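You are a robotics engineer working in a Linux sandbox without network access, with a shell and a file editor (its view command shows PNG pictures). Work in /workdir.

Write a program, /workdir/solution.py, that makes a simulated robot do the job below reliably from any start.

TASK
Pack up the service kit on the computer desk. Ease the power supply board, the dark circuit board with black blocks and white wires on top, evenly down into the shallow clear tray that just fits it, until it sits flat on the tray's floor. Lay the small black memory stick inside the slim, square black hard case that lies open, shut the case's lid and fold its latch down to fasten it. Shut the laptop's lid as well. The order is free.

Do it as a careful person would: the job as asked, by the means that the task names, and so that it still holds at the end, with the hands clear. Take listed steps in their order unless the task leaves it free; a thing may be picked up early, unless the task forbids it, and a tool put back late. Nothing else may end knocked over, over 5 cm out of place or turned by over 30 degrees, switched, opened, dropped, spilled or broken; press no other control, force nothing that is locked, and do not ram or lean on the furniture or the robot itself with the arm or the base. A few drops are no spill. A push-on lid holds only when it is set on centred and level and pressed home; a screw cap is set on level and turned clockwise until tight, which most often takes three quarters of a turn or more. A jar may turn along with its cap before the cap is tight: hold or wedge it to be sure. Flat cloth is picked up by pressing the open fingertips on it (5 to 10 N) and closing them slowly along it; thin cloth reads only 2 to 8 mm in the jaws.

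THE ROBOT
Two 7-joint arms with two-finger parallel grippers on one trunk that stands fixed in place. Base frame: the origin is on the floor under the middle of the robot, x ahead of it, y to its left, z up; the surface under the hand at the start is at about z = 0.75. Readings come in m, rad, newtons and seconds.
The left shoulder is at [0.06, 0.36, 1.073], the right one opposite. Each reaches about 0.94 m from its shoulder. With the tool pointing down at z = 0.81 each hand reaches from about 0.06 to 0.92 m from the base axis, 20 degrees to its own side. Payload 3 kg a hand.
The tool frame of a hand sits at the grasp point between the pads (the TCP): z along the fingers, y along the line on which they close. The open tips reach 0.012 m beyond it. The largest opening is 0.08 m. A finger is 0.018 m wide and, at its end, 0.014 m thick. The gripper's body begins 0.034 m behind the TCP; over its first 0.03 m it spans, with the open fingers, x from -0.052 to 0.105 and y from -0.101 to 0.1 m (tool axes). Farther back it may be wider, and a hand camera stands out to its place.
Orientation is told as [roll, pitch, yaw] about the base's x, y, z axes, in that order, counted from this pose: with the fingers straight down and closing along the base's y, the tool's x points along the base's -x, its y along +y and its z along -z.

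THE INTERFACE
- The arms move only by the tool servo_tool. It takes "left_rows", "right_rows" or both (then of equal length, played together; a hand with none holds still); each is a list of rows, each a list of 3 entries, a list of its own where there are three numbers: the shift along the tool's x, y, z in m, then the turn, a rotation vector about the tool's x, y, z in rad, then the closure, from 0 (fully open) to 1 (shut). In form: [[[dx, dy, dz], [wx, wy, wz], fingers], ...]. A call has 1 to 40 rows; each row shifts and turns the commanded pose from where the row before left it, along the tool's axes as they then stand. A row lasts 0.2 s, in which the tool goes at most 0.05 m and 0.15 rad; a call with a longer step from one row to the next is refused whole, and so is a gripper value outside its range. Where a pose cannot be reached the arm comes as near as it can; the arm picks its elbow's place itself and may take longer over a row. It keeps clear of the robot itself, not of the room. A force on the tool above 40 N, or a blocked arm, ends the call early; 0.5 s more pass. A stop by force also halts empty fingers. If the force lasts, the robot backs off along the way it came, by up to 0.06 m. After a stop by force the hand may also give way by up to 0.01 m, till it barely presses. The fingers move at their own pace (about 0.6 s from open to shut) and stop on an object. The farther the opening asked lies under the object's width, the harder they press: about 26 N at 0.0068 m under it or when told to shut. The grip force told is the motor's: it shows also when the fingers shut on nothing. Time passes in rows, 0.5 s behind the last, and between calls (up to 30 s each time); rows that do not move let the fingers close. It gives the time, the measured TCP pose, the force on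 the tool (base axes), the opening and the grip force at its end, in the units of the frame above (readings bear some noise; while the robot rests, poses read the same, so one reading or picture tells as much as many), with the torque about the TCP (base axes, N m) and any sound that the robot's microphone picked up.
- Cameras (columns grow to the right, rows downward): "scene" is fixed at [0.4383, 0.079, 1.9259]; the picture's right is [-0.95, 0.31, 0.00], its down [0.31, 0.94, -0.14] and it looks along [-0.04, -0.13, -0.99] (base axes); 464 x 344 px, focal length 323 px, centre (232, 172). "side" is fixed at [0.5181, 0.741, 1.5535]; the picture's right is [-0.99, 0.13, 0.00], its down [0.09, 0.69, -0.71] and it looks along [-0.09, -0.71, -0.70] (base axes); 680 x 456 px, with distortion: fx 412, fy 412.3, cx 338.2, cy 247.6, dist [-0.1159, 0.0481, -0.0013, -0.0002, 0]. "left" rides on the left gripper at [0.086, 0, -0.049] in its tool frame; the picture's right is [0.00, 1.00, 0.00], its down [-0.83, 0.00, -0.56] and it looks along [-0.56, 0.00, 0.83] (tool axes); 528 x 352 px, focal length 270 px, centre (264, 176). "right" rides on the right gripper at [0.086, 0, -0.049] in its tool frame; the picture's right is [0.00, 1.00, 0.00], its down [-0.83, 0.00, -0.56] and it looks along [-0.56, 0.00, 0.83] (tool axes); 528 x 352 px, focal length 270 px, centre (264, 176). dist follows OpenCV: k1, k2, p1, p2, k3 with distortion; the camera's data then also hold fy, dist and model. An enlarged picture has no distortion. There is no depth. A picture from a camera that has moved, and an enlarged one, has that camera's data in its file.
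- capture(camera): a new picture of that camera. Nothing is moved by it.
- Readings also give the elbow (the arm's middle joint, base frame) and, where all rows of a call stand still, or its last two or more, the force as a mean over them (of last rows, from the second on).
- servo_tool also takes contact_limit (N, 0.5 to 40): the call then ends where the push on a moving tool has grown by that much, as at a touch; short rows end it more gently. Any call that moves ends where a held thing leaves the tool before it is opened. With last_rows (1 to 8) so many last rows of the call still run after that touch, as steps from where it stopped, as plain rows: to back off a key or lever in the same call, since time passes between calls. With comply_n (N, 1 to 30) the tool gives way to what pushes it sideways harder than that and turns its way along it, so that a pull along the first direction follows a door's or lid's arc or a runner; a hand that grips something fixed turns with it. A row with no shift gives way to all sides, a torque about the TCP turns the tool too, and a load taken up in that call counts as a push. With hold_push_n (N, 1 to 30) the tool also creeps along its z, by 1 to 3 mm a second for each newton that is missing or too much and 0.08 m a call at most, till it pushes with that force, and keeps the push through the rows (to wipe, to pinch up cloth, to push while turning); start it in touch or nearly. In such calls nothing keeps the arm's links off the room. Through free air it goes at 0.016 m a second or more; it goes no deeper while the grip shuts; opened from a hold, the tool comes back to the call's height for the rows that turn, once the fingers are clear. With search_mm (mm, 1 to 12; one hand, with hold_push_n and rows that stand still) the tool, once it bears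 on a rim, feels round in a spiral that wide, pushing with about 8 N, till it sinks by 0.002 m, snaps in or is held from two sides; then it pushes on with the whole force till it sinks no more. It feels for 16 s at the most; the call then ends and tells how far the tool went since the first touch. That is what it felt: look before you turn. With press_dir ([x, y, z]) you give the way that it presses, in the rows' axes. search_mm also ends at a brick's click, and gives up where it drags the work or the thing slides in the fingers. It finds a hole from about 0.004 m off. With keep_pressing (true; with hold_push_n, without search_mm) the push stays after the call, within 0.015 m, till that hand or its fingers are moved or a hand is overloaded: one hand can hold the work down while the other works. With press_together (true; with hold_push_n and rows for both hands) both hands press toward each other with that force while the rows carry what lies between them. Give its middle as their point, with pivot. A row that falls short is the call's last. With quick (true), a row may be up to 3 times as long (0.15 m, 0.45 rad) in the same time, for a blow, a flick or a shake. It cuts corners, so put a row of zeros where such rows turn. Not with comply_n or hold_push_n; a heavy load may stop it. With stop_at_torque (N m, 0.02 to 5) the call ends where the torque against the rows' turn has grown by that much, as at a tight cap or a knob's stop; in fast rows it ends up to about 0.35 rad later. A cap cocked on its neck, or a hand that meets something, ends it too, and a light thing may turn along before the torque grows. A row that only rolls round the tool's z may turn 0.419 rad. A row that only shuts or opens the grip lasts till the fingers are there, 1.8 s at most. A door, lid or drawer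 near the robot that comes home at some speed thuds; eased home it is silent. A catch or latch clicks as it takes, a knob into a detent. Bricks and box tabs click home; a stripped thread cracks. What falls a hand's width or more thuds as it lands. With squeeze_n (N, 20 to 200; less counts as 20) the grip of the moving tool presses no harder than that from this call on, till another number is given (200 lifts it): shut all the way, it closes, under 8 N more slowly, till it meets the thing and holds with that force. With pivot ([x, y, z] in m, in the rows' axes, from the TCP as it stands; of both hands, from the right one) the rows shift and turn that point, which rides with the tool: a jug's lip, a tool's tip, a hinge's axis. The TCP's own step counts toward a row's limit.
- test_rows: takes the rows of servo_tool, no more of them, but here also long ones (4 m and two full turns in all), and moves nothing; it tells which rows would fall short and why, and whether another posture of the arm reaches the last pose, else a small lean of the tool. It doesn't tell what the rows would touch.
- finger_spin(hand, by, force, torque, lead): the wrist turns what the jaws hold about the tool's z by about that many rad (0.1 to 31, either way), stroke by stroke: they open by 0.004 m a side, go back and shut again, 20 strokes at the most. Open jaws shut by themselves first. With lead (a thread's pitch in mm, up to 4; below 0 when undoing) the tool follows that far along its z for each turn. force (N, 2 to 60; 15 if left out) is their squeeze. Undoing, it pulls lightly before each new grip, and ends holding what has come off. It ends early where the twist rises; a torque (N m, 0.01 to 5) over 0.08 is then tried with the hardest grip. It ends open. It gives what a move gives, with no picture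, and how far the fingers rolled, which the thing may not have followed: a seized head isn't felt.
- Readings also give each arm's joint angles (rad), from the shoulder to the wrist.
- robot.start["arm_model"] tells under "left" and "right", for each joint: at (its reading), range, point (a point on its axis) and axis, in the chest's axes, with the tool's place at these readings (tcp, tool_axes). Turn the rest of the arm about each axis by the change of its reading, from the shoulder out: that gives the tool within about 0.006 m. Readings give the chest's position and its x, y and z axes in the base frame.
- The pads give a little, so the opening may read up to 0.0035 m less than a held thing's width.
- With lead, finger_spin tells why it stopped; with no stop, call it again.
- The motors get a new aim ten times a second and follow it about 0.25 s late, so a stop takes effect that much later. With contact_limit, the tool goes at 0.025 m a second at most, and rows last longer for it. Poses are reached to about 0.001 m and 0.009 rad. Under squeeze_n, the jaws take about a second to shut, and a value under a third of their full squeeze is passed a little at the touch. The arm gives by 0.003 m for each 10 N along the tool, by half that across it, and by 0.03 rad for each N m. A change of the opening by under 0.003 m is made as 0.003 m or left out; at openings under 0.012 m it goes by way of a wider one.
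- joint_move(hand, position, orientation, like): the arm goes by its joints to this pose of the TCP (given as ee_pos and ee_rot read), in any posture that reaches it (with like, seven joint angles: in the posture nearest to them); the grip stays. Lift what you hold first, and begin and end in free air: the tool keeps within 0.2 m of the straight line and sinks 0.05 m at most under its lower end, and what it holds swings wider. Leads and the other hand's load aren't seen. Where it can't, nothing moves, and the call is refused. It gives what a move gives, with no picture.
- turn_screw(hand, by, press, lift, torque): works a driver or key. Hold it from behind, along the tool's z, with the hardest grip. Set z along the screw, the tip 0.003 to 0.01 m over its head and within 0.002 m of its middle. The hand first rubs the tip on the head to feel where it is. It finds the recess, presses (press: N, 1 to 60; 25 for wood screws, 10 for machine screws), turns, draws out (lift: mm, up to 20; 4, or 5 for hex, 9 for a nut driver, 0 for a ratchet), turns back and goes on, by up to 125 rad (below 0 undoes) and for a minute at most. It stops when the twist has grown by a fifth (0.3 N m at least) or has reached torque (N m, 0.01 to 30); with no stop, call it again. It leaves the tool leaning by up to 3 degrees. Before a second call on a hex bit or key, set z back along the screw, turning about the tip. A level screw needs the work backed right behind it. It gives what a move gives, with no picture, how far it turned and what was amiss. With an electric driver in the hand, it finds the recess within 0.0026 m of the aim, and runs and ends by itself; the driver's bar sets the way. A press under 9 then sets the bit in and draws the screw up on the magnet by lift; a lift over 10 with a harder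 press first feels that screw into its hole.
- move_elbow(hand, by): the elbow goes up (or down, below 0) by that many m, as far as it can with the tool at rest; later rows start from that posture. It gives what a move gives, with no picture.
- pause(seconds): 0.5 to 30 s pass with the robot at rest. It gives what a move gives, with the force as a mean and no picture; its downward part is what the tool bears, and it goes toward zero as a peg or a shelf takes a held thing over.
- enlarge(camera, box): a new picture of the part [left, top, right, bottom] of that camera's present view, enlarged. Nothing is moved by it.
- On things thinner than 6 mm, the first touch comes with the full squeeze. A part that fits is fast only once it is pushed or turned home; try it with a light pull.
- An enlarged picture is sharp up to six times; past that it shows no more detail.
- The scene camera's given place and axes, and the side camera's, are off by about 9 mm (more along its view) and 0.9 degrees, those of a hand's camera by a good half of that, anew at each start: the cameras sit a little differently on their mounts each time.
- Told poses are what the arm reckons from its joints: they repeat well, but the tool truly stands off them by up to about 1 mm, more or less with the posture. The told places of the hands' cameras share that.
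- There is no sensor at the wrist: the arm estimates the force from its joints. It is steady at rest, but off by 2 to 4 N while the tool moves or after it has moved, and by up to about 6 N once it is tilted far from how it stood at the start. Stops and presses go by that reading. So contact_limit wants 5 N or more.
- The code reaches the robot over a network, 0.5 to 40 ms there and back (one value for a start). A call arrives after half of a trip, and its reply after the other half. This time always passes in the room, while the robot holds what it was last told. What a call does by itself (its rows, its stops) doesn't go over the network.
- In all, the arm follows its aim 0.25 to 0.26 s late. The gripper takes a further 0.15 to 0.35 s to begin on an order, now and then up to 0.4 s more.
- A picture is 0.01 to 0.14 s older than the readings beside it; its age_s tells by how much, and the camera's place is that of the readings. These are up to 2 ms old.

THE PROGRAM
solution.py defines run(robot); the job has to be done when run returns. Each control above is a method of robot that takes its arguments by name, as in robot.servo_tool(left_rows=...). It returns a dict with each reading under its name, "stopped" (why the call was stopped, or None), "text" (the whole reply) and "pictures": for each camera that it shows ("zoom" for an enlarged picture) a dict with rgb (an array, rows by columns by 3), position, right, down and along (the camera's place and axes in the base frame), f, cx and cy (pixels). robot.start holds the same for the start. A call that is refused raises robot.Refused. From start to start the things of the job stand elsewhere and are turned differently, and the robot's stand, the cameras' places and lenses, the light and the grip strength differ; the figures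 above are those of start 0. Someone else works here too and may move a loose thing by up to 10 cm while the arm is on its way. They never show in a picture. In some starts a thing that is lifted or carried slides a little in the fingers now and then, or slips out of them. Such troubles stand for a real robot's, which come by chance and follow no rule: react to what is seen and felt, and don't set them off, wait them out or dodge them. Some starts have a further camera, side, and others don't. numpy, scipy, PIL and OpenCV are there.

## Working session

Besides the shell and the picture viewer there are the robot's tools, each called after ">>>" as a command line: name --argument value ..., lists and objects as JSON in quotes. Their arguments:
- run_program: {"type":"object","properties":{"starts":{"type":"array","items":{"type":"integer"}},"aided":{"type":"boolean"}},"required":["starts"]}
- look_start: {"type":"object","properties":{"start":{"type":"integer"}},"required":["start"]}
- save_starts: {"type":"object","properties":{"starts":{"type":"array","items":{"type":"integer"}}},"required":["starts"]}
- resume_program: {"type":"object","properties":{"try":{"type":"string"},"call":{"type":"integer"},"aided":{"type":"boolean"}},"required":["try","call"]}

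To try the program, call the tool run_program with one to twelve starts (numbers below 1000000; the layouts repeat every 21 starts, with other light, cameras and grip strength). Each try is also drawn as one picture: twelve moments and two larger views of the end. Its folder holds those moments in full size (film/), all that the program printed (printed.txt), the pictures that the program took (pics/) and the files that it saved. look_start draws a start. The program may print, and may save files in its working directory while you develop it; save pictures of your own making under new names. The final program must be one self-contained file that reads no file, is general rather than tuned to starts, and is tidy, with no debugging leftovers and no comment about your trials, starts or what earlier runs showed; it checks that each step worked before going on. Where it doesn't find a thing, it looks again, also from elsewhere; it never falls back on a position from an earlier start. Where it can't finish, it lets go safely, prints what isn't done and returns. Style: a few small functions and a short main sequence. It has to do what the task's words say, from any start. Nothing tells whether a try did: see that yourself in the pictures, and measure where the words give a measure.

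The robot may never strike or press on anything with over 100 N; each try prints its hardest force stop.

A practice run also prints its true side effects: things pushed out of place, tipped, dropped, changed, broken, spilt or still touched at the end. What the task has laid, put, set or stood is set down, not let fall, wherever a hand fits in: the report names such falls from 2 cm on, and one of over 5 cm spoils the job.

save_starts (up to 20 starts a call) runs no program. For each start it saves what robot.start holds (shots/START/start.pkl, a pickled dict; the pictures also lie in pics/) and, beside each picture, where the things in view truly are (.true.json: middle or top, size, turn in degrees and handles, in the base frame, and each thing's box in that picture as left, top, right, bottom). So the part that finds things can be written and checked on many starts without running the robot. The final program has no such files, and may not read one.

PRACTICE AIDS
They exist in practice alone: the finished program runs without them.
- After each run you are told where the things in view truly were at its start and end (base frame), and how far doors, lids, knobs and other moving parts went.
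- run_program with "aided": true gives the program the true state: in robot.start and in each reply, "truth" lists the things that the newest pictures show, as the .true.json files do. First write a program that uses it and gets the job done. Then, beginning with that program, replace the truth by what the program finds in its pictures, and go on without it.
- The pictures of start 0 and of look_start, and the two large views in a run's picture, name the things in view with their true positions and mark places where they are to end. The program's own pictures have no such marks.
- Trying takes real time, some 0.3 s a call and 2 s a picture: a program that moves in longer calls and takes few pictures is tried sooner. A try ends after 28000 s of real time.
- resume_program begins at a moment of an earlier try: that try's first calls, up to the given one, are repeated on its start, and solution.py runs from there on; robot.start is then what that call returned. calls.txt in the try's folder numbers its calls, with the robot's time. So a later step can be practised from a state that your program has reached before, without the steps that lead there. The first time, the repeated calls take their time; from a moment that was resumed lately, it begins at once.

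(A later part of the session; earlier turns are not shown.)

>>> run_program --starts '[23,31,34,40,44,52,55,26,28,38,39,22]' --aided true

```text
start 23: the program ran to its end; ended at 235 s after 165 calls; force stops 0; side effects: none; picture: runs/011_start23/film.png
truly, at the start (base frame, m): power supply board middle [0.512, -0.443, 0.774], turned 125.0 degrees; parts tray top [0.688, -0.528, 0.754], turned -112.0 degrees; memory stick middle [0.431, 0.376, 0.754], turned -12.0 degrees; hard tool wallet middle [0.535, -0.226, 0.761], turned 9.0 degrees; hard tool wallet lid middle [0.521, -0.133, 0.834], turned to 110.0 degrees (shut 0.0, open 110.0); hard tool wallet latch middle [0.517, -0.106, 0.905], turned to 80.0 degrees (shut 0.0, open 80.0); laptop lid middle [0.67, 0.1, 0.887], turned to 101.0 degrees (shut 0.0, open 125.0); sheet of notes middle [0.755, 0.131, 1.334], its own corners [[0.691, 0.236, 1.3], [0.691, 0.026, 1.3], [0.832, 0.026, 1.341], [0.832, 0.236, 1.341]], 92% lying open; oil bottle middle [0.79, 0.2, 1.176], turned -90.0 degrees; black cable pouch middle [0.848, 0.043, 1.178], turned -90.0 degrees; lacquer can middle [0.775, -0.018, 1.449], turned -140.0 degrees; black box file middle [0.865, -0.065, 1.216], turned -90.0 degrees; washer tin middle [0.79, 0.24, 0.976], turned -90.0 degrees; cream box middle [0.83, 0.06, 0.981], turned -90.0 degrees; flux remover can middle [0.871, 0.091, 1.431], turned -130.0 degrees
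truly, at the end (base frame, m): power supply board middle [0.688, -0.527, 0.778], turned -113.0 degrees; parts tray top [0.688, -0.528, 0.754], turned -112.0 degrees; memory stick middle [0.54, -0.238, 0.758], turned 39.0 degrees; hard tool wallet middle [0.535, -0.224, 0.761], turned 9.0 degrees; hard tool wallet lid middle [0.535, -0.222, 0.776], turned to -0.0 degrees (shut 0.0, open 110.0); hard tool wallet latch middle [0.546, -0.293, 0.768], turned to 0.1 degrees (shut 0.0, open 80.0); laptop lid middle [0.534, 0.1, 0.775], turned to -0.0 degrees (shut 0.0, open 125.0); red screwdriver middle [0.415, 0.57, 0.747], turned -90.0 degrees; yellow ruler middle [0.445, 0.328, 0.751], turned -80.0 degrees; grey screwdriver middle [0.463, 0.526, 0.732], turned -30.0 degrees; long red screwdriver middle [0.462, 0.57, 0.734], turned -60.0 degrees; small white cap middle [0.455, 0.288, 0.757], turned -90.0 degrees
truly, parts that move: hard tool wallet lid turns from 0 (shut) to 110 (open) degrees: 110 at the start, -0 to 110 on the way, -0 at the end; hard tool wallet latch turns from 0 (shut) to 80 (open) degrees: 80 at the start, 0.1 to 80 on the way, 0.1 at the end; laptop lid turns from 0 (shut) to 125 (open) degrees: 101 at the start, -0 to 101 on the way, -0 at the end; laptop power button slides from 0 (shut) to 2 (open) mm: -0 at the start, -0 to 0.2 on the way, 0.2 at the end

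start 31: the program ran to its end; ended at 208 s after 153 calls; force stops 0; side effects: none; picture: runs/011_start31/film.png
truly, at the start (base frame, m): power supply board middle [0.411, -0.372, 0.774], turned -141.0 degrees; parts tray top [0.681, -0.426, 0.754], turned 154.0 degrees; memory stick middle [0.371, 0.203, 0.754], turned -15.0 degrees; hard tool wallet middle [0.612, -0.167, 0.761], turned 21.0 degrees; hard tool wallet lid middle [0.578, -0.079, 0.834], turned to 110.0 degrees (shut 0.0, open 110.0); hard tool wallet latch middle [0.568, -0.054, 0.905], turned to 80.0 degrees (shut 0.0, open 80.0); laptop lid middle [0.67, 0.15, 0.887], turned to 101.0 degrees (shut 0.0, open 125.0); sheet of notes middle [0.755, 0.181, 1.334], its own corners [[0.691, 0.286, 1.3], [0.691, 0.076, 1.3], [0.832, 0.076, 1.341], [0.832, 0.286, 1.341]], 92% lying open; oil bottle middle [0.79, 0.25, 1.176], turned -90.0 degrees; black cable pouch middle [0.849, 0.093, 1.178], turned -90.0 degrees; small glue bottle middle [0.77, 0.322, 1.156], turned -90.0 degrees; black box file middle [0.865, -0.015, 1.216], turned -90.0 degrees; cream box middle [0.83, 0.11, 0.981], turned -90.0 degrees; lacquer can middle [0.775, 0.032, 1.449], turned -140.0 degrees; small speaker middle [0.86, -0.014, 1.021], turned -90.0 degrees; washer tin middle [0.79, 0.29, 0.976], turned -90.0 degrees
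truly, at the end (base frame, m): power supply board middle [0.681, -0.426, 0.778], turned 155.0 degrees; parts tray top [0.681, -0.426, 0.754], turned 154.0 degrees; memory stick middle [0.611, -0.162, 0.758], turned 21.0 degrees; hard tool wallet middle [0.611, -0.165, 0.761], turned 21.0 degrees; hard tool wallet lid middle [0.611, -0.163, 0.776], turned to -0.0 degrees (shut 0.0, open 110.0); hard tool wallet latch middle [0.636, -0.23, 0.768], turned to 0.1 degrees (shut 0.0, open 80.0); laptop lid middle [0.535, 0.15, 0.775], turned to -0.0 degrees (shut 0.0, open 125.0); small white cap middle [0.455, 0.338, 0.757], turned -90.0 degrees; yellow ruler middle [0.445, 0.378, 0.751], turned -80.0 degrees
truly, parts that move: hard tool wallet lid turns from 0 (shut) to 110 (open) degrees: 110 at the start, -0 to 110 on the way, -0 at the end; hard tool wallet latch turns from 0 (shut) to 80 (open) degrees: 80 at the start, 0.1 to 80 on the way, 0.1 at the end; laptop lid turns from 0 (shut) to 125 (open) degrees: 101 at the start, -0 to 101 on the way, -0 at the end; laptop power button slides from 0 (shut) to 2 (open) mm: -0 at the start, -0 to -0 on the way, -0 at the end

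start 34: the program ran to its end; ended at 109 s after 82 calls; force stops 0; side effects: none; picture: runs/011_start34/film.png
truly, at the start (base frame, m): power supply board middle [0.446, -0.427, 0.774], turned -102.0 degrees; parts tray top [0.695, -0.3, 0.754], turned -8.0 degrees; memory stick middle [0.382, 0.303, 0.754], turned 171.0 degrees; hard tool wallet middle [0.459, -0.237, 0.761], turned -14.0 degrees; hard tool wallet lid middle [0.481, -0.146, 0.834], turned to 110.0 degrees (shut 0.0, open 110.0); hard tool wallet latch middle [0.487, -0.119, 0.905], turned to 80.0 degrees (shut 0.0, open 80.0); laptop lid middle [0.67, 0.15, 0.887], turned to 101.0 degrees (shut 0.0, open 125.0); sheet of notes middle [0.755, 0.181, 1.334], its own corners [[0.691, 0.286, 1.3], [0.691, 0.076, 1.3], [0.832, 0.076, 1.341], [0.832, 0.286, 1.341]], 92% lying open; oil bottle middle [0.79, 0.25, 1.176], turned -90.0 degrees; small glue bottle middle [0.77, 0.322, 1.156], turned -90.0 degrees; black cable pouch middle [0.848, 0.093, 1.178], turned -90.0 degrees; lacquer can middle [0.775, 0.032, 1.449], turned -140.0 degrees; black box file middle [0.865, -0.015, 1.216], turned -90.0 degrees; washer tin middle [0.79, 0.29, 0.976], turned -90.0 degrees; cream box middle [0.83, 0.11, 0.981], turned -90.0 degrees; flux remover can middle [0.871, 0.141, 1.431], turned -130.0 degrees
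truly, at the end (base frame, m): power supply board middle [0.446, -0.427, 0.774], turned -102.0 degrees; parts tray top [0.695, -0.3, 0.754], turned -8.0 degrees; memory stick middle [0.378, 0.273, 0.754], turned 171.0 degrees; hard tool wallet middle [0.459, -0.237, 0.761], turned -14.0 degrees; hard tool wallet lid middle [0.481, -0.146, 0.834], turned to 110.0 degrees (shut 0.0, open 110.0); hard tool wallet latch middle [0.487, -0.119, 0.905], turned to 80.0 degrees (shut 0.0, open 80.0); laptop lid middle [0.534, 0.15, 0.775], turned to -0.0 degrees (shut 0.0, open 125.0); small white cap middle [0.455, 0.338, 0.757], turned -90.0 degrees; yellow ruler middle [0.445, 0.378, 0.751], turned -80.0 degrees
truly, parts that move: hard tool wallet lid turns from 0 (shut) to 110 (open) degrees: 110 at the start, 110 to 110 on the way, 110 at the end; hard tool wallet latch turns from 0 (shut) to 80 (open) degrees: 80 at the start, 80 to 80 on the way, 80 at the end; laptop lid turns from 0 (shut) to 125 (open) degrees: 101 at the start, -0 to 101 on the way, -0 at the end; laptop power button slides from 0 (shut) to 2 (open) mm: -0 at the start, -0 to 0.2 on the way, 0.2 at the end
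stow_stick: the stick has been moved
CRASH t hand did not arrive (stopped in row 3 (right hand): the arm was blocked (forearm on somethin

start 40: the program ran to its end; ended at 338 s after 256 calls; force stops 0; side effects: none; picture: runs/011_start40/film.png
truly, at the start (base frame, m): power supply board middle [0.691, -0.384, 0.774], turned -180.0 degrees; parts tray top [0.731, -0.201, 0.754], turned 51.0 degrees; memory stick middle [0.489, 0.365, 0.754], turned 128.0 degrees; hard tool wallet middle [0.486, -0.156, 0.761], turned 5.0 degrees; hard tool wallet lid middle [0.478, -0.063, 0.834], turned to 110.0 degrees (shut 0.0, open 110.0); hard tool wallet latch middle [0.476, -0.035, 0.905], turned to 80.0 degrees (shut 0.0, open 80.0); laptop lid middle [0.72, 0.1, 0.887], turned to 101.0 degrees (shut 0.0, open 125.0); small glue bottle middle [0.82, 0.272, 1.156], turned -90.0 degrees; oil bottle middle [0.84, 0.2, 1.176], turned -90.0 degrees; sheet of notes middle [0.805, 0.131, 1.334], its own corners [[0.741, 0.236, 1.3], [0.741, 0.026, 1.3], [0.882, 0.026, 1.341], [0.882, 0.236, 1.341]], 92% lying open; black cable pouch middle [0.898, 0.043, 1.178], turned -90.0 degrees; washer tin middle [0.84, 0.24, 0.976], turned -90.0 degrees; flat white carton middle [0.865, 0.402, 1.369], turned -98.0 degrees; cream box middle [0.88, 0.06, 0.981], turned -90.0 degrees; short mains lead middle [0.837, 0.494, 1.089], turned -90.0 degrees; flux remover can middle [0.921, 0.091, 1.431], turned -130.0 degrees
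truly, at the end (base frame, m): power supply board middle [0.73, -0.201, 0.778], turned -129.0 degrees; parts tray top [0.731, -0.201, 0.754], turned 51.0 degrees; memory stick middle [0.487, -0.166, 0.758], turned -145.0 degrees; hard tool wallet middle [0.486, -0.154, 0.761], turned 5.0 degrees; hard tool wallet lid middle [0.486, -0.152, 0.776], turned to -0.0 degrees (shut 0.0, open 110.0); hard tool wallet latch middle [0.492, -0.223, 0.768], turned to 0.0 degrees (shut 0.0, open 80.0); laptop lid middle [0.584, 0.1, 0.775], turned to -0.0 degrees (shut 0.0, open 125.0)
truly, parts that move: hard tool wallet lid turns from 0 (shut) to 110 (open) degrees: 110 at the start, -0 to 110 on the way, -0 at the end; hard tool wallet latch turns from 0 (shut) to 80 (open) degrees: 80 at the start, 0 to 80 on the way, 0 at the end; laptop lid turns from 0 (shut) to 125 (open) degrees: 101 at the start, -0 to 101 on the way, -0 at the end; laptop power button slides from 0 (shut) to 2 (open) mm: -0 at the start, -0 to 0.2 on the way, 0.2 at the end
shut_laptop: the case's lid stands in the way of the laptop's

start 44: the program ran to its end; ended at 232 s after 166 calls; force stops 0; side effects: none; picture: runs/011_start44/film.png
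truly, at the start (base frame, m): power supply board middle [0.512, -0.443, 0.774], turned 125.0 degrees; parts tray top [0.688, -0.528, 0.754], turned -112.0 degrees; memory stick middle [0.431, 0.376, 0.754], turned -12.0 degrees; hard tool wallet middle [0.535, -0.226, 0.761], turned 9.0 degrees; hard tool wallet lid middle [0.521, -0.133, 0.834], turned to 110.0 degrees (shut 0.0, open 110.0); hard tool wallet latch middle [0.517, -0.106, 0.905], turned to 80.0 degrees (shut 0.0, open 80.0); laptop lid middle [0.67, 0.1, 0.887], turned to 101.0 degrees (shut 0.0, open 125.0)
truly, at the end (base frame, m): power supply board middle [0.688, -0.528, 0.778], turned -113.0 degrees; parts tray top [0.688, -0.528, 0.754], turned -112.0 degrees; memory stick middle [0.539, -0.24, 0.758], turned 39.0 degrees; hard tool wallet middle [0.535, -0.223, 0.761], turned 9.0 degrees; hard tool wallet lid middle [0.535, -0.221, 0.776], turned to -0.0 degrees (shut 0.0, open 110.0); hard tool wallet latch middle [0.546, -0.292, 0.768], turned to 0.0 degrees (shut 0.0, open 80.0); laptop lid middle [0.534, 0.1, 0.775], turned to -0.0 degrees (shut 0.0, open 125.0); red screwdriver middle [0.415, 0.57, 0.747], turned -90.0 degrees; yellow ruler middle [0.445, 0.328, 0.751], turned -80.0 degrees; grey screwdriver middle [0.463, 0.526, 0.732], turned -30.0 degrees; long red screwdriver middle [0.462, 0.57, 0.734], turned -60.0 degrees
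truly, parts that move: hard tool wallet lid turns from 0 (shut) to 110 (open) degrees: 110 at the start, -0 to 110 on the way, -0 at the end; hard tool wallet latch turns from 0 (shut) to 80 (open) degrees: 80 at the start, 0 to 80 on the way, 0 at the end; laptop lid turns from 0 (shut) to 125 (open) degrees: 101 at the start, -0 to 101 on the way, -0 at the end; laptop power button slides from 0 (shut) to 2 (open) mm: -0 at the start, -0 to 0.2 on the way, 0.2 at the end

start 52: the program ran to its end; ended at 368 s after 291 calls; force stops 0; side effects: none; picture: runs/011_start52/film.png
truly, at the start (base frame, m): power supply board middle [0.411, -0.372, 0.774], turned -141.0 degrees; parts tray top [0.681, -0.426, 0.754], turned 154.0 degrees; memory stick middle [0.371, 0.203, 0.754], turned -15.0 degrees; hard tool wallet middle [0.612, -0.167, 0.761], turned 21.0 degrees; hard tool wallet lid middle [0.578, -0.079, 0.834], turned to 110.0 degrees (shut 0.0, open 110.0); hard tool wallet latch middle [0.568, -0.054, 0.905], turned to 80.0 degrees (shut 0.0, open 80.0); laptop lid middle [0.67, 0.15, 0.887], turned to 101.0 degrees (shut 0.0, open 125.0); sheet of notes middle [0.755, 0.181, 1.334], its own corners [[0.691, 0.286, 1.3], [0.691, 0.076, 1.3], [0.832, 0.076, 1.341], [0.832, 0.286, 1.341]], 92% lying open; oil bottle middle [0.79, 0.25, 1.176], turned -90.0 degrees; small glue bottle middle [0.77, 0.322, 1.156], turned -90.0 degrees; black cable pouch middle [0.849, 0.093, 1.178], turned -90.0 degrees; washer tin middle [0.79, 0.29, 0.976], turned -90.0 degrees; cream box middle [0.83, 0.11, 0.981], turned -90.0 degrees; lacquer can middle [0.775, 0.032, 1.449], turned -140.0 degrees; black box file middle [0.865, -0.015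, 1.216], turned -90.0 degrees; flux remover can middle [0.871, 0.141, 1.431], turned -130.0 degrees
truly, at the end (base frame, m): power supply board middle [0.686, -0.428, 0.778], turned 157.0 degrees; parts tray top [0.686, -0.428, 0.754], turned 156.0 degrees; memory stick middle [0.611, -0.162, 0.758], turned 21.0 degrees; hard tool wallet middle [0.611, -0.165, 0.761], turned 21.0 degrees; hard tool wallet lid middle [0.611, -0.163, 0.776], turned to -0.0 degrees (shut 0.0, open 110.0); hard tool wallet latch middle [0.636, -0.229, 0.768], turned to 0.0 degrees (shut 0.0, open 80.0); laptop lid middle [0.535, 0.15, 0.775], turned to -0.0 degrees (shut 0.0, open 125.0); small white cap middle [0.455, 0.338, 0.757], turned -90.0 degrees; yellow ruler middle [0.445, 0.378, 0.751], turned -80.0 degrees
truly, parts that move: hard tool wallet lid turns from 0 (shut) to 110 (open) degrees: 110 at the start, -0 to 110 on the way, -0 at the end; hard tool wallet latch turns from 0 (shut) to 80 (open) degrees: 80 at the start, 0 to 80 on the way, 0 at the end; laptop lid turns from 0 (shut) to 125 (open) degrees: 101 at the start, -0 to 101 on the way, -0 at the end; laptop power button slides from 0 (shut) to 2 (open) mm: -0 at the start, -0 to -0 on the way, -0 at the end
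seat_board: the board did not come to rest where it should

start 55: the program ran to its end; ended at 385 s after 312 calls; force stops 0; side effects: none; picture: runs/011_start55/film.png
truly, at the start (base frame, m): power supply board middle [0.446, -0.427, 0.774], turned -102.0 degrees; parts tray top [0.695, -0.3, 0.754], turned -8.0 degrees; memory stick middle [0.382, 0.303, 0.754], turned 171.0 degrees; hard tool wallet middle [0.459, -0.237, 0.761], turned -14.0 degrees; hard tool wallet lid middle [0.481, -0.146, 0.834], turned to 110.0 degrees (shut 0.0, open 110.0); hard tool wallet latch middle [0.487, -0.119, 0.905], turned to 80.0 degrees (shut 0.0, open 80.0); laptop lid middle [0.67, 0.15, 0.887], turned to 101.0 degrees (shut 0.0, open 125.0); sheet of notes middle [0.755, 0.181, 1.334], its own corners [[0.691, 0.286, 1.3], [0.691, 0.076, 1.3], [0.832, 0.076, 1.341], [0.832, 0.286, 1.341]], 92% lying open; black cable pouch middle [0.848, 0.093, 1.178], turned -90.0 degrees; oil bottle middle [0.79, 0.25, 1.176], turned -90.0 degrees; small glue bottle middle [0.77, 0.322, 1.156], turned -90.0 degrees; black box file middle [0.865, -0.015, 1.216], turned -90.0 degrees; cream box middle [0.83, 0.11, 0.981], turned -90.0 degrees; small speaker middle [0.86, -0.014, 1.021], turned -90.0 degrees; lacquer can middle [0.775, 0.032, 1.449], turned -140.0 degrees; washer tin middle [0.79, 0.29, 0.976], turned -90.0 degrees
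truly, at the end (base frame, m): power supply board middle [0.695, -0.3, 0.778], turned 172.0 degrees; parts tray top [0.695, -0.3, 0.754], turned -8.0 degrees; memory stick middle [0.461, -0.229, 0.758], turned 166.0 degrees; hard tool wallet middle [0.459, -0.235, 0.761], turned -14.0 degrees; hard tool wallet lid middle [0.46, -0.233, 0.776], turned to -0.0 degrees (shut 0.0, open 110.0); hard tool wallet latch middle [0.443, -0.302, 0.768], turned to 0.1 degrees (shut 0.0, open 80.0); laptop lid middle [0.534, 0.15, 0.775], turned to -0.0 degrees (shut 0.0, open 125.0); small white cap middle [0.455, 0.338, 0.757], turned -90.0 degrees; yellow ruler middle [0.445, 0.378, 0.751], turned -80.0 degrees
truly, parts that move: hard tool wallet lid turns from 0 (shut) to 110 (open) degrees: 110 at the start, -0 to 110 on the way, -0 at the end; hard tool wallet latch turns from 0 (shut) to 80 (open) degrees: 80 at the start, 0.1 to 80 on the way, 0.1 at the end; laptop lid turns from 0 (shut) to 125 (open) degrees: 101 at the start, -0 to 101 on the way, -0 at the end; laptop power button slides from 0 (shut) to 2 (open) mm: -0 at the start, -0 to 0.2 on the way, 0.2 at the end
seat_board: the board slipped in the fingers
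fasten_latch: the hand has no room at the case

start 26: the program ran to its end; ended at 376 s after 286 calls; force stops 0; side effects: none; picture: runs/011_start26/film.png
truly, at the start (base frame, m): power supply board middle [0.622, -0.578, 0.774], turned 172.0 degrees; parts tray top [0.83, -0.284, 0.754], turned 145.0 degrees; memory stick middle [0.519, 0.103, 0.754], turned 157.0 degrees; hard tool wallet middle [0.596, -0.364, 0.761], turned 129.0 degrees; hard tool wallet lid middle [0.523, -0.422, 0.834], turned to 110.0 degrees (shut 0.0, open 110.0); hard tool wallet latch middle [0.502, -0.439, 0.905], turned to 80.0 degrees (shut 0.0, open 80.0); laptop lid middle [0.82, 0.05, 0.887], turned to 101.0 degrees (shut 0.0, open 125.0); laptop middle [0.694, 0.05, 0.761], turned -90.0 degrees; sheet of notes middle [0.905, 0.081, 1.334], its own corners [[0.841, 0.186, 1.3], [0.841, -0.024, 1.3], [0.982, -0.024, 1.341], [0.982, 0.186, 1.341]], 92% lying open
truly, at the end (base frame, m): power supply board middle [0.83, -0.284, 0.778], turned 145.0 degrees; parts tray top [0.83, -0.284, 0.754], turned 145.0 degrees; memory stick middle [0.595, -0.359, 0.758], turned -82.0 degrees; hard tool wallet middle [0.594, -0.363, 0.761], turned 128.0 degrees; hard tool wallet lid middle [0.593, -0.364, 0.776], turned to -0.0 degrees (shut 0.0, open 110.0); hard tool wallet latch middle [0.649, -0.321, 0.768], turned to 0.1 degrees (shut 0.0, open 80.0); laptop lid middle [0.684, 0.05, 0.775], turned to -0.0 degrees (shut 0.0, open 125.0)
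truly, parts that move: hard tool wallet lid turns from 0 (shut) to 110 (open) degrees: 110 at the start, -0 to 110 on the way, -0 at the end; hard tool wallet latch turns from 0 (shut) to 80 (open) degrees: 80 at the start, 0.1 to 80 on the way, 0.1 at the end; laptop lid turns from 0 (shut) to 125 (open) degrees: 101 at the start, -0 to 101 on the way, -0 at the end; laptop power button slides from 0 (shut) to 2 (open) mm: -0 at the start, -0 to 0.2 on the way, 0.2 at the end
seat_board: the board slipped in the fingers

start 28: the program ran to its end; ended at 906 s after 719 calls; force stops 0; side effects: none; picture: runs/011_start28/film.png
truly, at the start (base frame, m): power supply board middle [0.459, -0.478, 0.774], turned -111.0 degrees; parts tray top [0.733, -0.466, 0.754], turned -123.0 degrees; memory stick middle [0.47, 0.38, 0.754], turned 149.0 degrees; hard tool wallet middle [0.73, -0.241, 0.761], turned -107.0 degrees; hard tool wallet lid middle [0.82, -0.267, 0.834], turned to 110.0 degrees (shut 0.0, open 110.0); hard tool wallet latch middle [0.846, -0.275, 0.905], turned to 80.0 degrees (shut 0.0, open 80.0); laptop lid middle [0.72, 0.1, 0.887], turned to 101.0 degrees (shut 0.0, open 125.0); oil bottle middle [0.84, 0.2, 1.176], turned -90.0 degrees; sheet of notes middle [0.805, 0.131, 1.334], its own corners [[0.741, 0.236, 1.3], [0.741, 0.026, 1.3], [0.882, 0.026, 1.341], [0.882, 0.236, 1.341]], 92% lying open; small glue bottle middle [0.82, 0.272, 1.156], turned -90.0 degrees; black cable pouch middle [0.898, 0.043, 1.178], turned -90.0 degrees; washer tin middle [0.84, 0.24, 0.976], turned -90.0 degrees; cream box middle [0.88, 0.06, 0.981], turned -90.0 degrees; black box file middle [0.915, -0.065, 1.216], turned -90.0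 degrees; laptop middle [0.594, 0.1, 0.761], turned -90.0 degrees; small speaker middle [0.91, -0.064, 1.021], turned -90.0 degrees
truly, at the end (base frame, m): power supply board middle [0.733, -0.466, 0.778], turned -122.0 degrees; parts tray top [0.733, -0.466, 0.754], turned -123.0 degrees; memory stick middle [0.73, -0.242, 0.758], turned 73.0 degrees; hard tool wallet middle [0.733, -0.242, 0.761], turned -107.0 degrees; hard tool wallet lid middle [0.735, -0.242, 0.776], turned to -0.0 degrees (shut 0.0, open 110.0); hard tool wallet latch middle [0.667, -0.222, 0.768], turned to 0.1 degrees (shut 0.0, open 80.0); laptop lid middle [0.584, 0.1, 0.775], turned to -0.0 degrees (shut 0.0, open 125.0)
truly, parts that move: hard tool wallet lid turns from 0 (shut) to 110 (open) degrees: 110 at the start, -0 to 110 on the way, -0 at the end; hard tool wallet latch turns from 0 (shut) to 80 (open) degrees: 80 at the start, 0.1 to 80 on the way, 0.1 at the end; laptop lid turns from 0 (shut) to 125 (open) degrees: 101 at the start, -0 to 101 on the way, -0 at the end; laptop power button slides from 0 (shut) to 2 (open) mm: -0 at the start, -0 to 0.2 on the way, 0.2 at the end
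shut_case: the case's lid does not lie on its rim
shut_case: the case's lid does not lie on its rim
shut_case: the case's lid does not lie on its rim
shut_case: the case's lid does not lie on its rim
shut_case: the case's lid does not lie on its rim

start 38: the program ran to its end; ended at 394 s after 301 calls; force stops 0; side effects: none; picture: runs/011_start38/film.png
truly, at the start (base frame, m): power supply board middle [0.551, -0.348, 0.774], turned -136.0 degrees; parts tray top [0.803, -0.471, 0.754], turned -118.0 degrees; memory stick middle [0.564, 0.44, 0.754], turned 116.0 degrees; hard tool wallet middle [0.742, -0.25, 0.761], turned 9.0 degrees; hard tool wallet lid middle [0.727, -0.158, 0.834], turned to 110.0 degrees (shut 0.0, open 110.0); hard tool wallet latch middle [0.723, -0.131, 0.905], turned to 80.0 degrees (shut 0.0, open 80.0); laptop lid middle [0.77, 0.15, 0.887], turned to 101.0 degrees (shut 0.0, open 125.0); small glue bottle middle [0.87, 0.322, 1.156], turned -90.0 degrees; oil bottle middle [0.89, 0.25, 1.176], turned -90.0 degrees; sheet of notes middle [0.855, 0.181, 1.334], its own corners [[0.791, 0.286, 1.3], [0.791, 0.076, 1.3], [0.932, 0.076, 1.341], [0.932, 0.286, 1.341]], 92% lying open; black cable pouch middle [0.949, 0.093, 1.178], turned -90.0 degrees; washer tin middle [0.89, 0.29, 0.976], turned -90.0 degrees; cream box middle [0.93, 0.11, 0.981], turned -90.0 degrees; flat white carton middle [0.915, 0.451, 1.369], turned -98.0 degrees; lacquer can middle [0.875, 0.032, 1.449], turned -140.0 degrees; black box file middle [0.965, -0.015, 1.216], turned -90.0 degrees
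truly, at the end (base frame, m): power supply board middle [0.802, -0.454, 0.778], turned -118.0 degrees; parts tray top [0.803, -0.453, 0.754], turned -118.0 degrees; memory stick middle [0.741, -0.245, 0.758], turned 9.0 degrees; hard tool wallet middle [0.742, -0.247, 0.761], turned 9.0 degrees; hard tool wallet lid middle [0.742, -0.245, 0.776], turned to -0.0 degrees (shut 0.0, open 110.0); hard tool wallet latch middle [0.753, -0.316, 0.768], turned to 0.1 degrees (shut 0.0, open 80.0); laptop lid middle [0.635, 0.15, 0.775], turned to -0.0 degrees (shut 0.0, open 125.0)
truly, parts that move: hard tool wallet lid turns from 0 (shut) to 110 (open) degrees: 110 at the start, -0 to 110 on the way, -0 at the end; hard tool wallet latch turns from 0 (shut) to 80 (open) degrees: 80 at the start, 0.1 to 80 on the way, 0.1 at the end; laptop lid turns from 0 (shut) to 125 (open) degrees: 101 at the start, -0 to 101 on the way, -0 at the end; laptop power button slides from 0 (shut) to 2 (open) mm: -0 at the start, -0 to 0.2 on the way, 0.2 at the end
seat_board: the board has been moved

start 39: the program ran to its end; ended at 355 s after 285 calls; force stops 0; side effects: none; picture: runs/011_start39/film.png
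truly, at the start (base frame, m): power supply board middle [0.514, -0.439, 0.774], turned -81.0 degrees; parts tray top [0.742, -0.438, 0.754], turned -162.0 degrees; memory stick middle [0.524, 0.425, 0.754], turned -66.0 degrees; hard tool wallet middle [0.602, -0.118, 0.761], turned -180.0 degrees; hard tool wallet lid middle [0.602, -0.212, 0.834], turned to 110.0 degrees (shut 0.0, open 110.0); hard tool wallet latch middle [0.602, -0.239, 0.905], turned to 80.0 degrees (shut 0.0, open 80.0); laptop lid middle [0.72, 0.15, 0.887], turned to 101.0 degrees (shut 0.0, open 125.0); sheet of notes middle [0.805, 0.181, 1.334], its own corners [[0.741, 0.286, 1.3], [0.741, 0.076, 1.3], [0.882, 0.076, 1.341], [0.882, 0.286, 1.341]], 92% lying open; oil bottle middle [0.84, 0.25, 1.176], turned -90.0 degrees; small glue bottle middle [0.82, 0.322, 1.156], turned -90.0 degrees; black cable pouch middle [0.899, 0.093, 1.178], turned -90.0 degrees; washer tin middle [0.84, 0.29, 0.976], turned -90.0 degrees; lacquer can middle [0.825, 0.032, 1.449], turned -140.0 degrees; cream box middle [0.88, 0.11, 0.981], turned -90.0 degrees; flux remover can middle [0.921, 0.141, 1.431], turned -130.0 degrees; black box file middle [0.915, -0.015, 1.216], turned -90.0 degrees
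truly, at the end (base frame, m): power supply board middle [0.743, -0.438, 0.778], turned -162.0 degrees; parts tray top [0.742, -0.438, 0.754], turned -162.0 degrees; memory stick middle [0.602, -0.123, 0.758], turned 180.0 degrees; hard tool wallet middle [0.602, -0.121, 0.761], turned 180.0 degrees; hard tool wallet lid middle [0.602, -0.123, 0.776], turned to -0.0 degrees (shut 0.0, open 110.0); hard tool wallet latch middle [0.603, -0.052, 0.768], turned to 0.1 degrees (shut 0.0, open 80.0); laptop lid middle [0.585, 0.15, 0.775], turned to -0.0 degrees (shut 0.0, open 125.0)
truly, parts that move: hard tool wallet lid turns from 0 (shut) to 110 (open) degrees: 110 at the start, -0 to 110 on the way, -0 at the end; hard tool wallet latch turns from 0 (shut) to 80 (open) degrees: 80 at the start, 0.1 to 80 on the way, 0.1 at the end; laptop lid turns from 0 (shut) to 125 (open) degrees: 101 at the start, -0 to 101 on the way, -0 at the end; laptop power button slides from 0 (shut) to 2 (open) mm: -0 at the start, -0 to 0.2 on the way, 0.2 at the end
seat_board: the board did not come to rest where it should

start 22: the program ran to its end; ended at 222 s after 177 calls; force stops 0; side effects: none; picture: runs/011_start22/film.png
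truly, at the start (base frame, m): power supply board middle [0.42, -0.428, 0.774], turned -161.0 degrees; parts tray top [0.674, -0.29, 0.754], turned -102.0 degrees; memory stick middle [0.471, 0.341, 0.754], turned -75.0 degrees; hard tool wallet middle [0.363, -0.181, 0.761], turned 155.0 degrees; hard tool wallet lid middle [0.323, -0.266, 0.834], turned to 110.0 degrees (shut 0.0, open 110.0); hard tool wallet latch middle [0.311, -0.291, 0.905], turned to 80.0 degrees (shut 0.0, open 80.0); laptop lid middle [0.62, 0.15, 0.887], turned to 101.0 degrees (shut 0.0, open 125.0); sheet of notes middle [0.705, 0.181, 1.334], its own corners [[0.641, 0.286, 1.3], [0.641, 0.076, 1.3], [0.782, 0.076, 1.341], [0.782, 0.286, 1.341]], 92% lying open; black cable pouch middle [0.799, 0.093, 1.178], turned -90.0 degrees; black box file middle [0.815, -0.015, 1.216], turned -90.0 degrees; lacquer can middle [0.725, 0.032, 1.449], turned -140.0 degrees; oil bottle middle [0.74, 0.25, 1.176], turned -90.0 degrees; small speaker middle [0.81, -0.014, 1.021], turned -90.0 degrees; cream box middle [0.78, 0.11, 0.981], turned -90.0 degrees; small glue bottle middle [0.72, 0.322, 1.156], turned -90.0 degrees; tall bottle middle [0.822, -0.019, 1.468], turned -90.0 degrees
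truly, at the end (base frame, m): power supply board middle [0.654, -0.291, 0.778], turned -102.0 degrees; parts tray top [0.655, -0.29, 0.754], turned -102.0 degrees; memory stick middle [0.366, -0.177, 0.758], turned 155.0 degrees; hard tool wallet middle [0.363, -0.182, 0.761], turned 155.0 degrees; hard tool wallet lid middle [0.362, -0.184, 0.776], turned to -0.0 degrees (shut 0.0, open 110.0); hard tool wallet latch middle [0.392, -0.119, 0.768], turned to 0.1 degrees (shut 0.0, open 80.0); laptop lid middle [0.485, 0.15, 0.775], turned to -0.0 degrees (shut 0.0, open 125.0); yellow ruler middle [0.395, 0.378, 0.751], turned -80.0 degrees; white mains lead hank middle [0.636, 0.47, 0.894], turned -90.0 degrees
truly, parts that move: hard tool wallet lid turns from 0 (shut) to 110 (open) degrees: 110 at the start, -0 to 110 on the way, -0 at the end; hard tool wallet latch turns from 0 (shut) to 80 (open) degrees: 80 at the start, 0.1 to 80 on the way, 0.1 at the end; laptop lid turns from 0 (shut) to 125 (open) degrees: 101 at the start, -0 to 101 on the way, -0 at the end; laptop power button slides from 0 (shut) to 2 (open) mm: -0 at the start, -0 to 0.2 on the way, 0.2 at the end
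```

```bash
cd /workdir && ls && cat build.sh && wc -l src/*
```

```text
build.sh
dev.py
e003.npy
e1.py
e2.py
e3.py
e4.py
e5.py
ed.py
fit007.pkl
lib0.py
mont.py
mount_left.pkl
mount_right.pkl
off.py
offplan.py
pics
plan.py
rep.py
runs
shots
show.py
solution.py
src
start0
t1.py
t2.py
t3.py
t4.py
t5.py
t6.py
t7.py
tab.py
truth.py
v
#!/bin/bash
cd /workdir/src; cat a_shapes.py b_vision.py c_motion.py d_desk.py e_steps.py "$@" > ../solution.py; python3 -m pyflakes ../solution.py 2>/dev/null | grep -v "redefinition\|imported but" | head; python3 -c "exec(open('/workdir/solution.py').read())"; wc -l ../solution.py
  131 src/a_shapes.py
  167 src/b_vision.py
  191 src/c_motion.py
   26 src/d_desk.py
  215 src/e_steps.py
   18 src/x_aided.py
   28 src/x_log.py
   15 src/x_t1.py
  791 total
```

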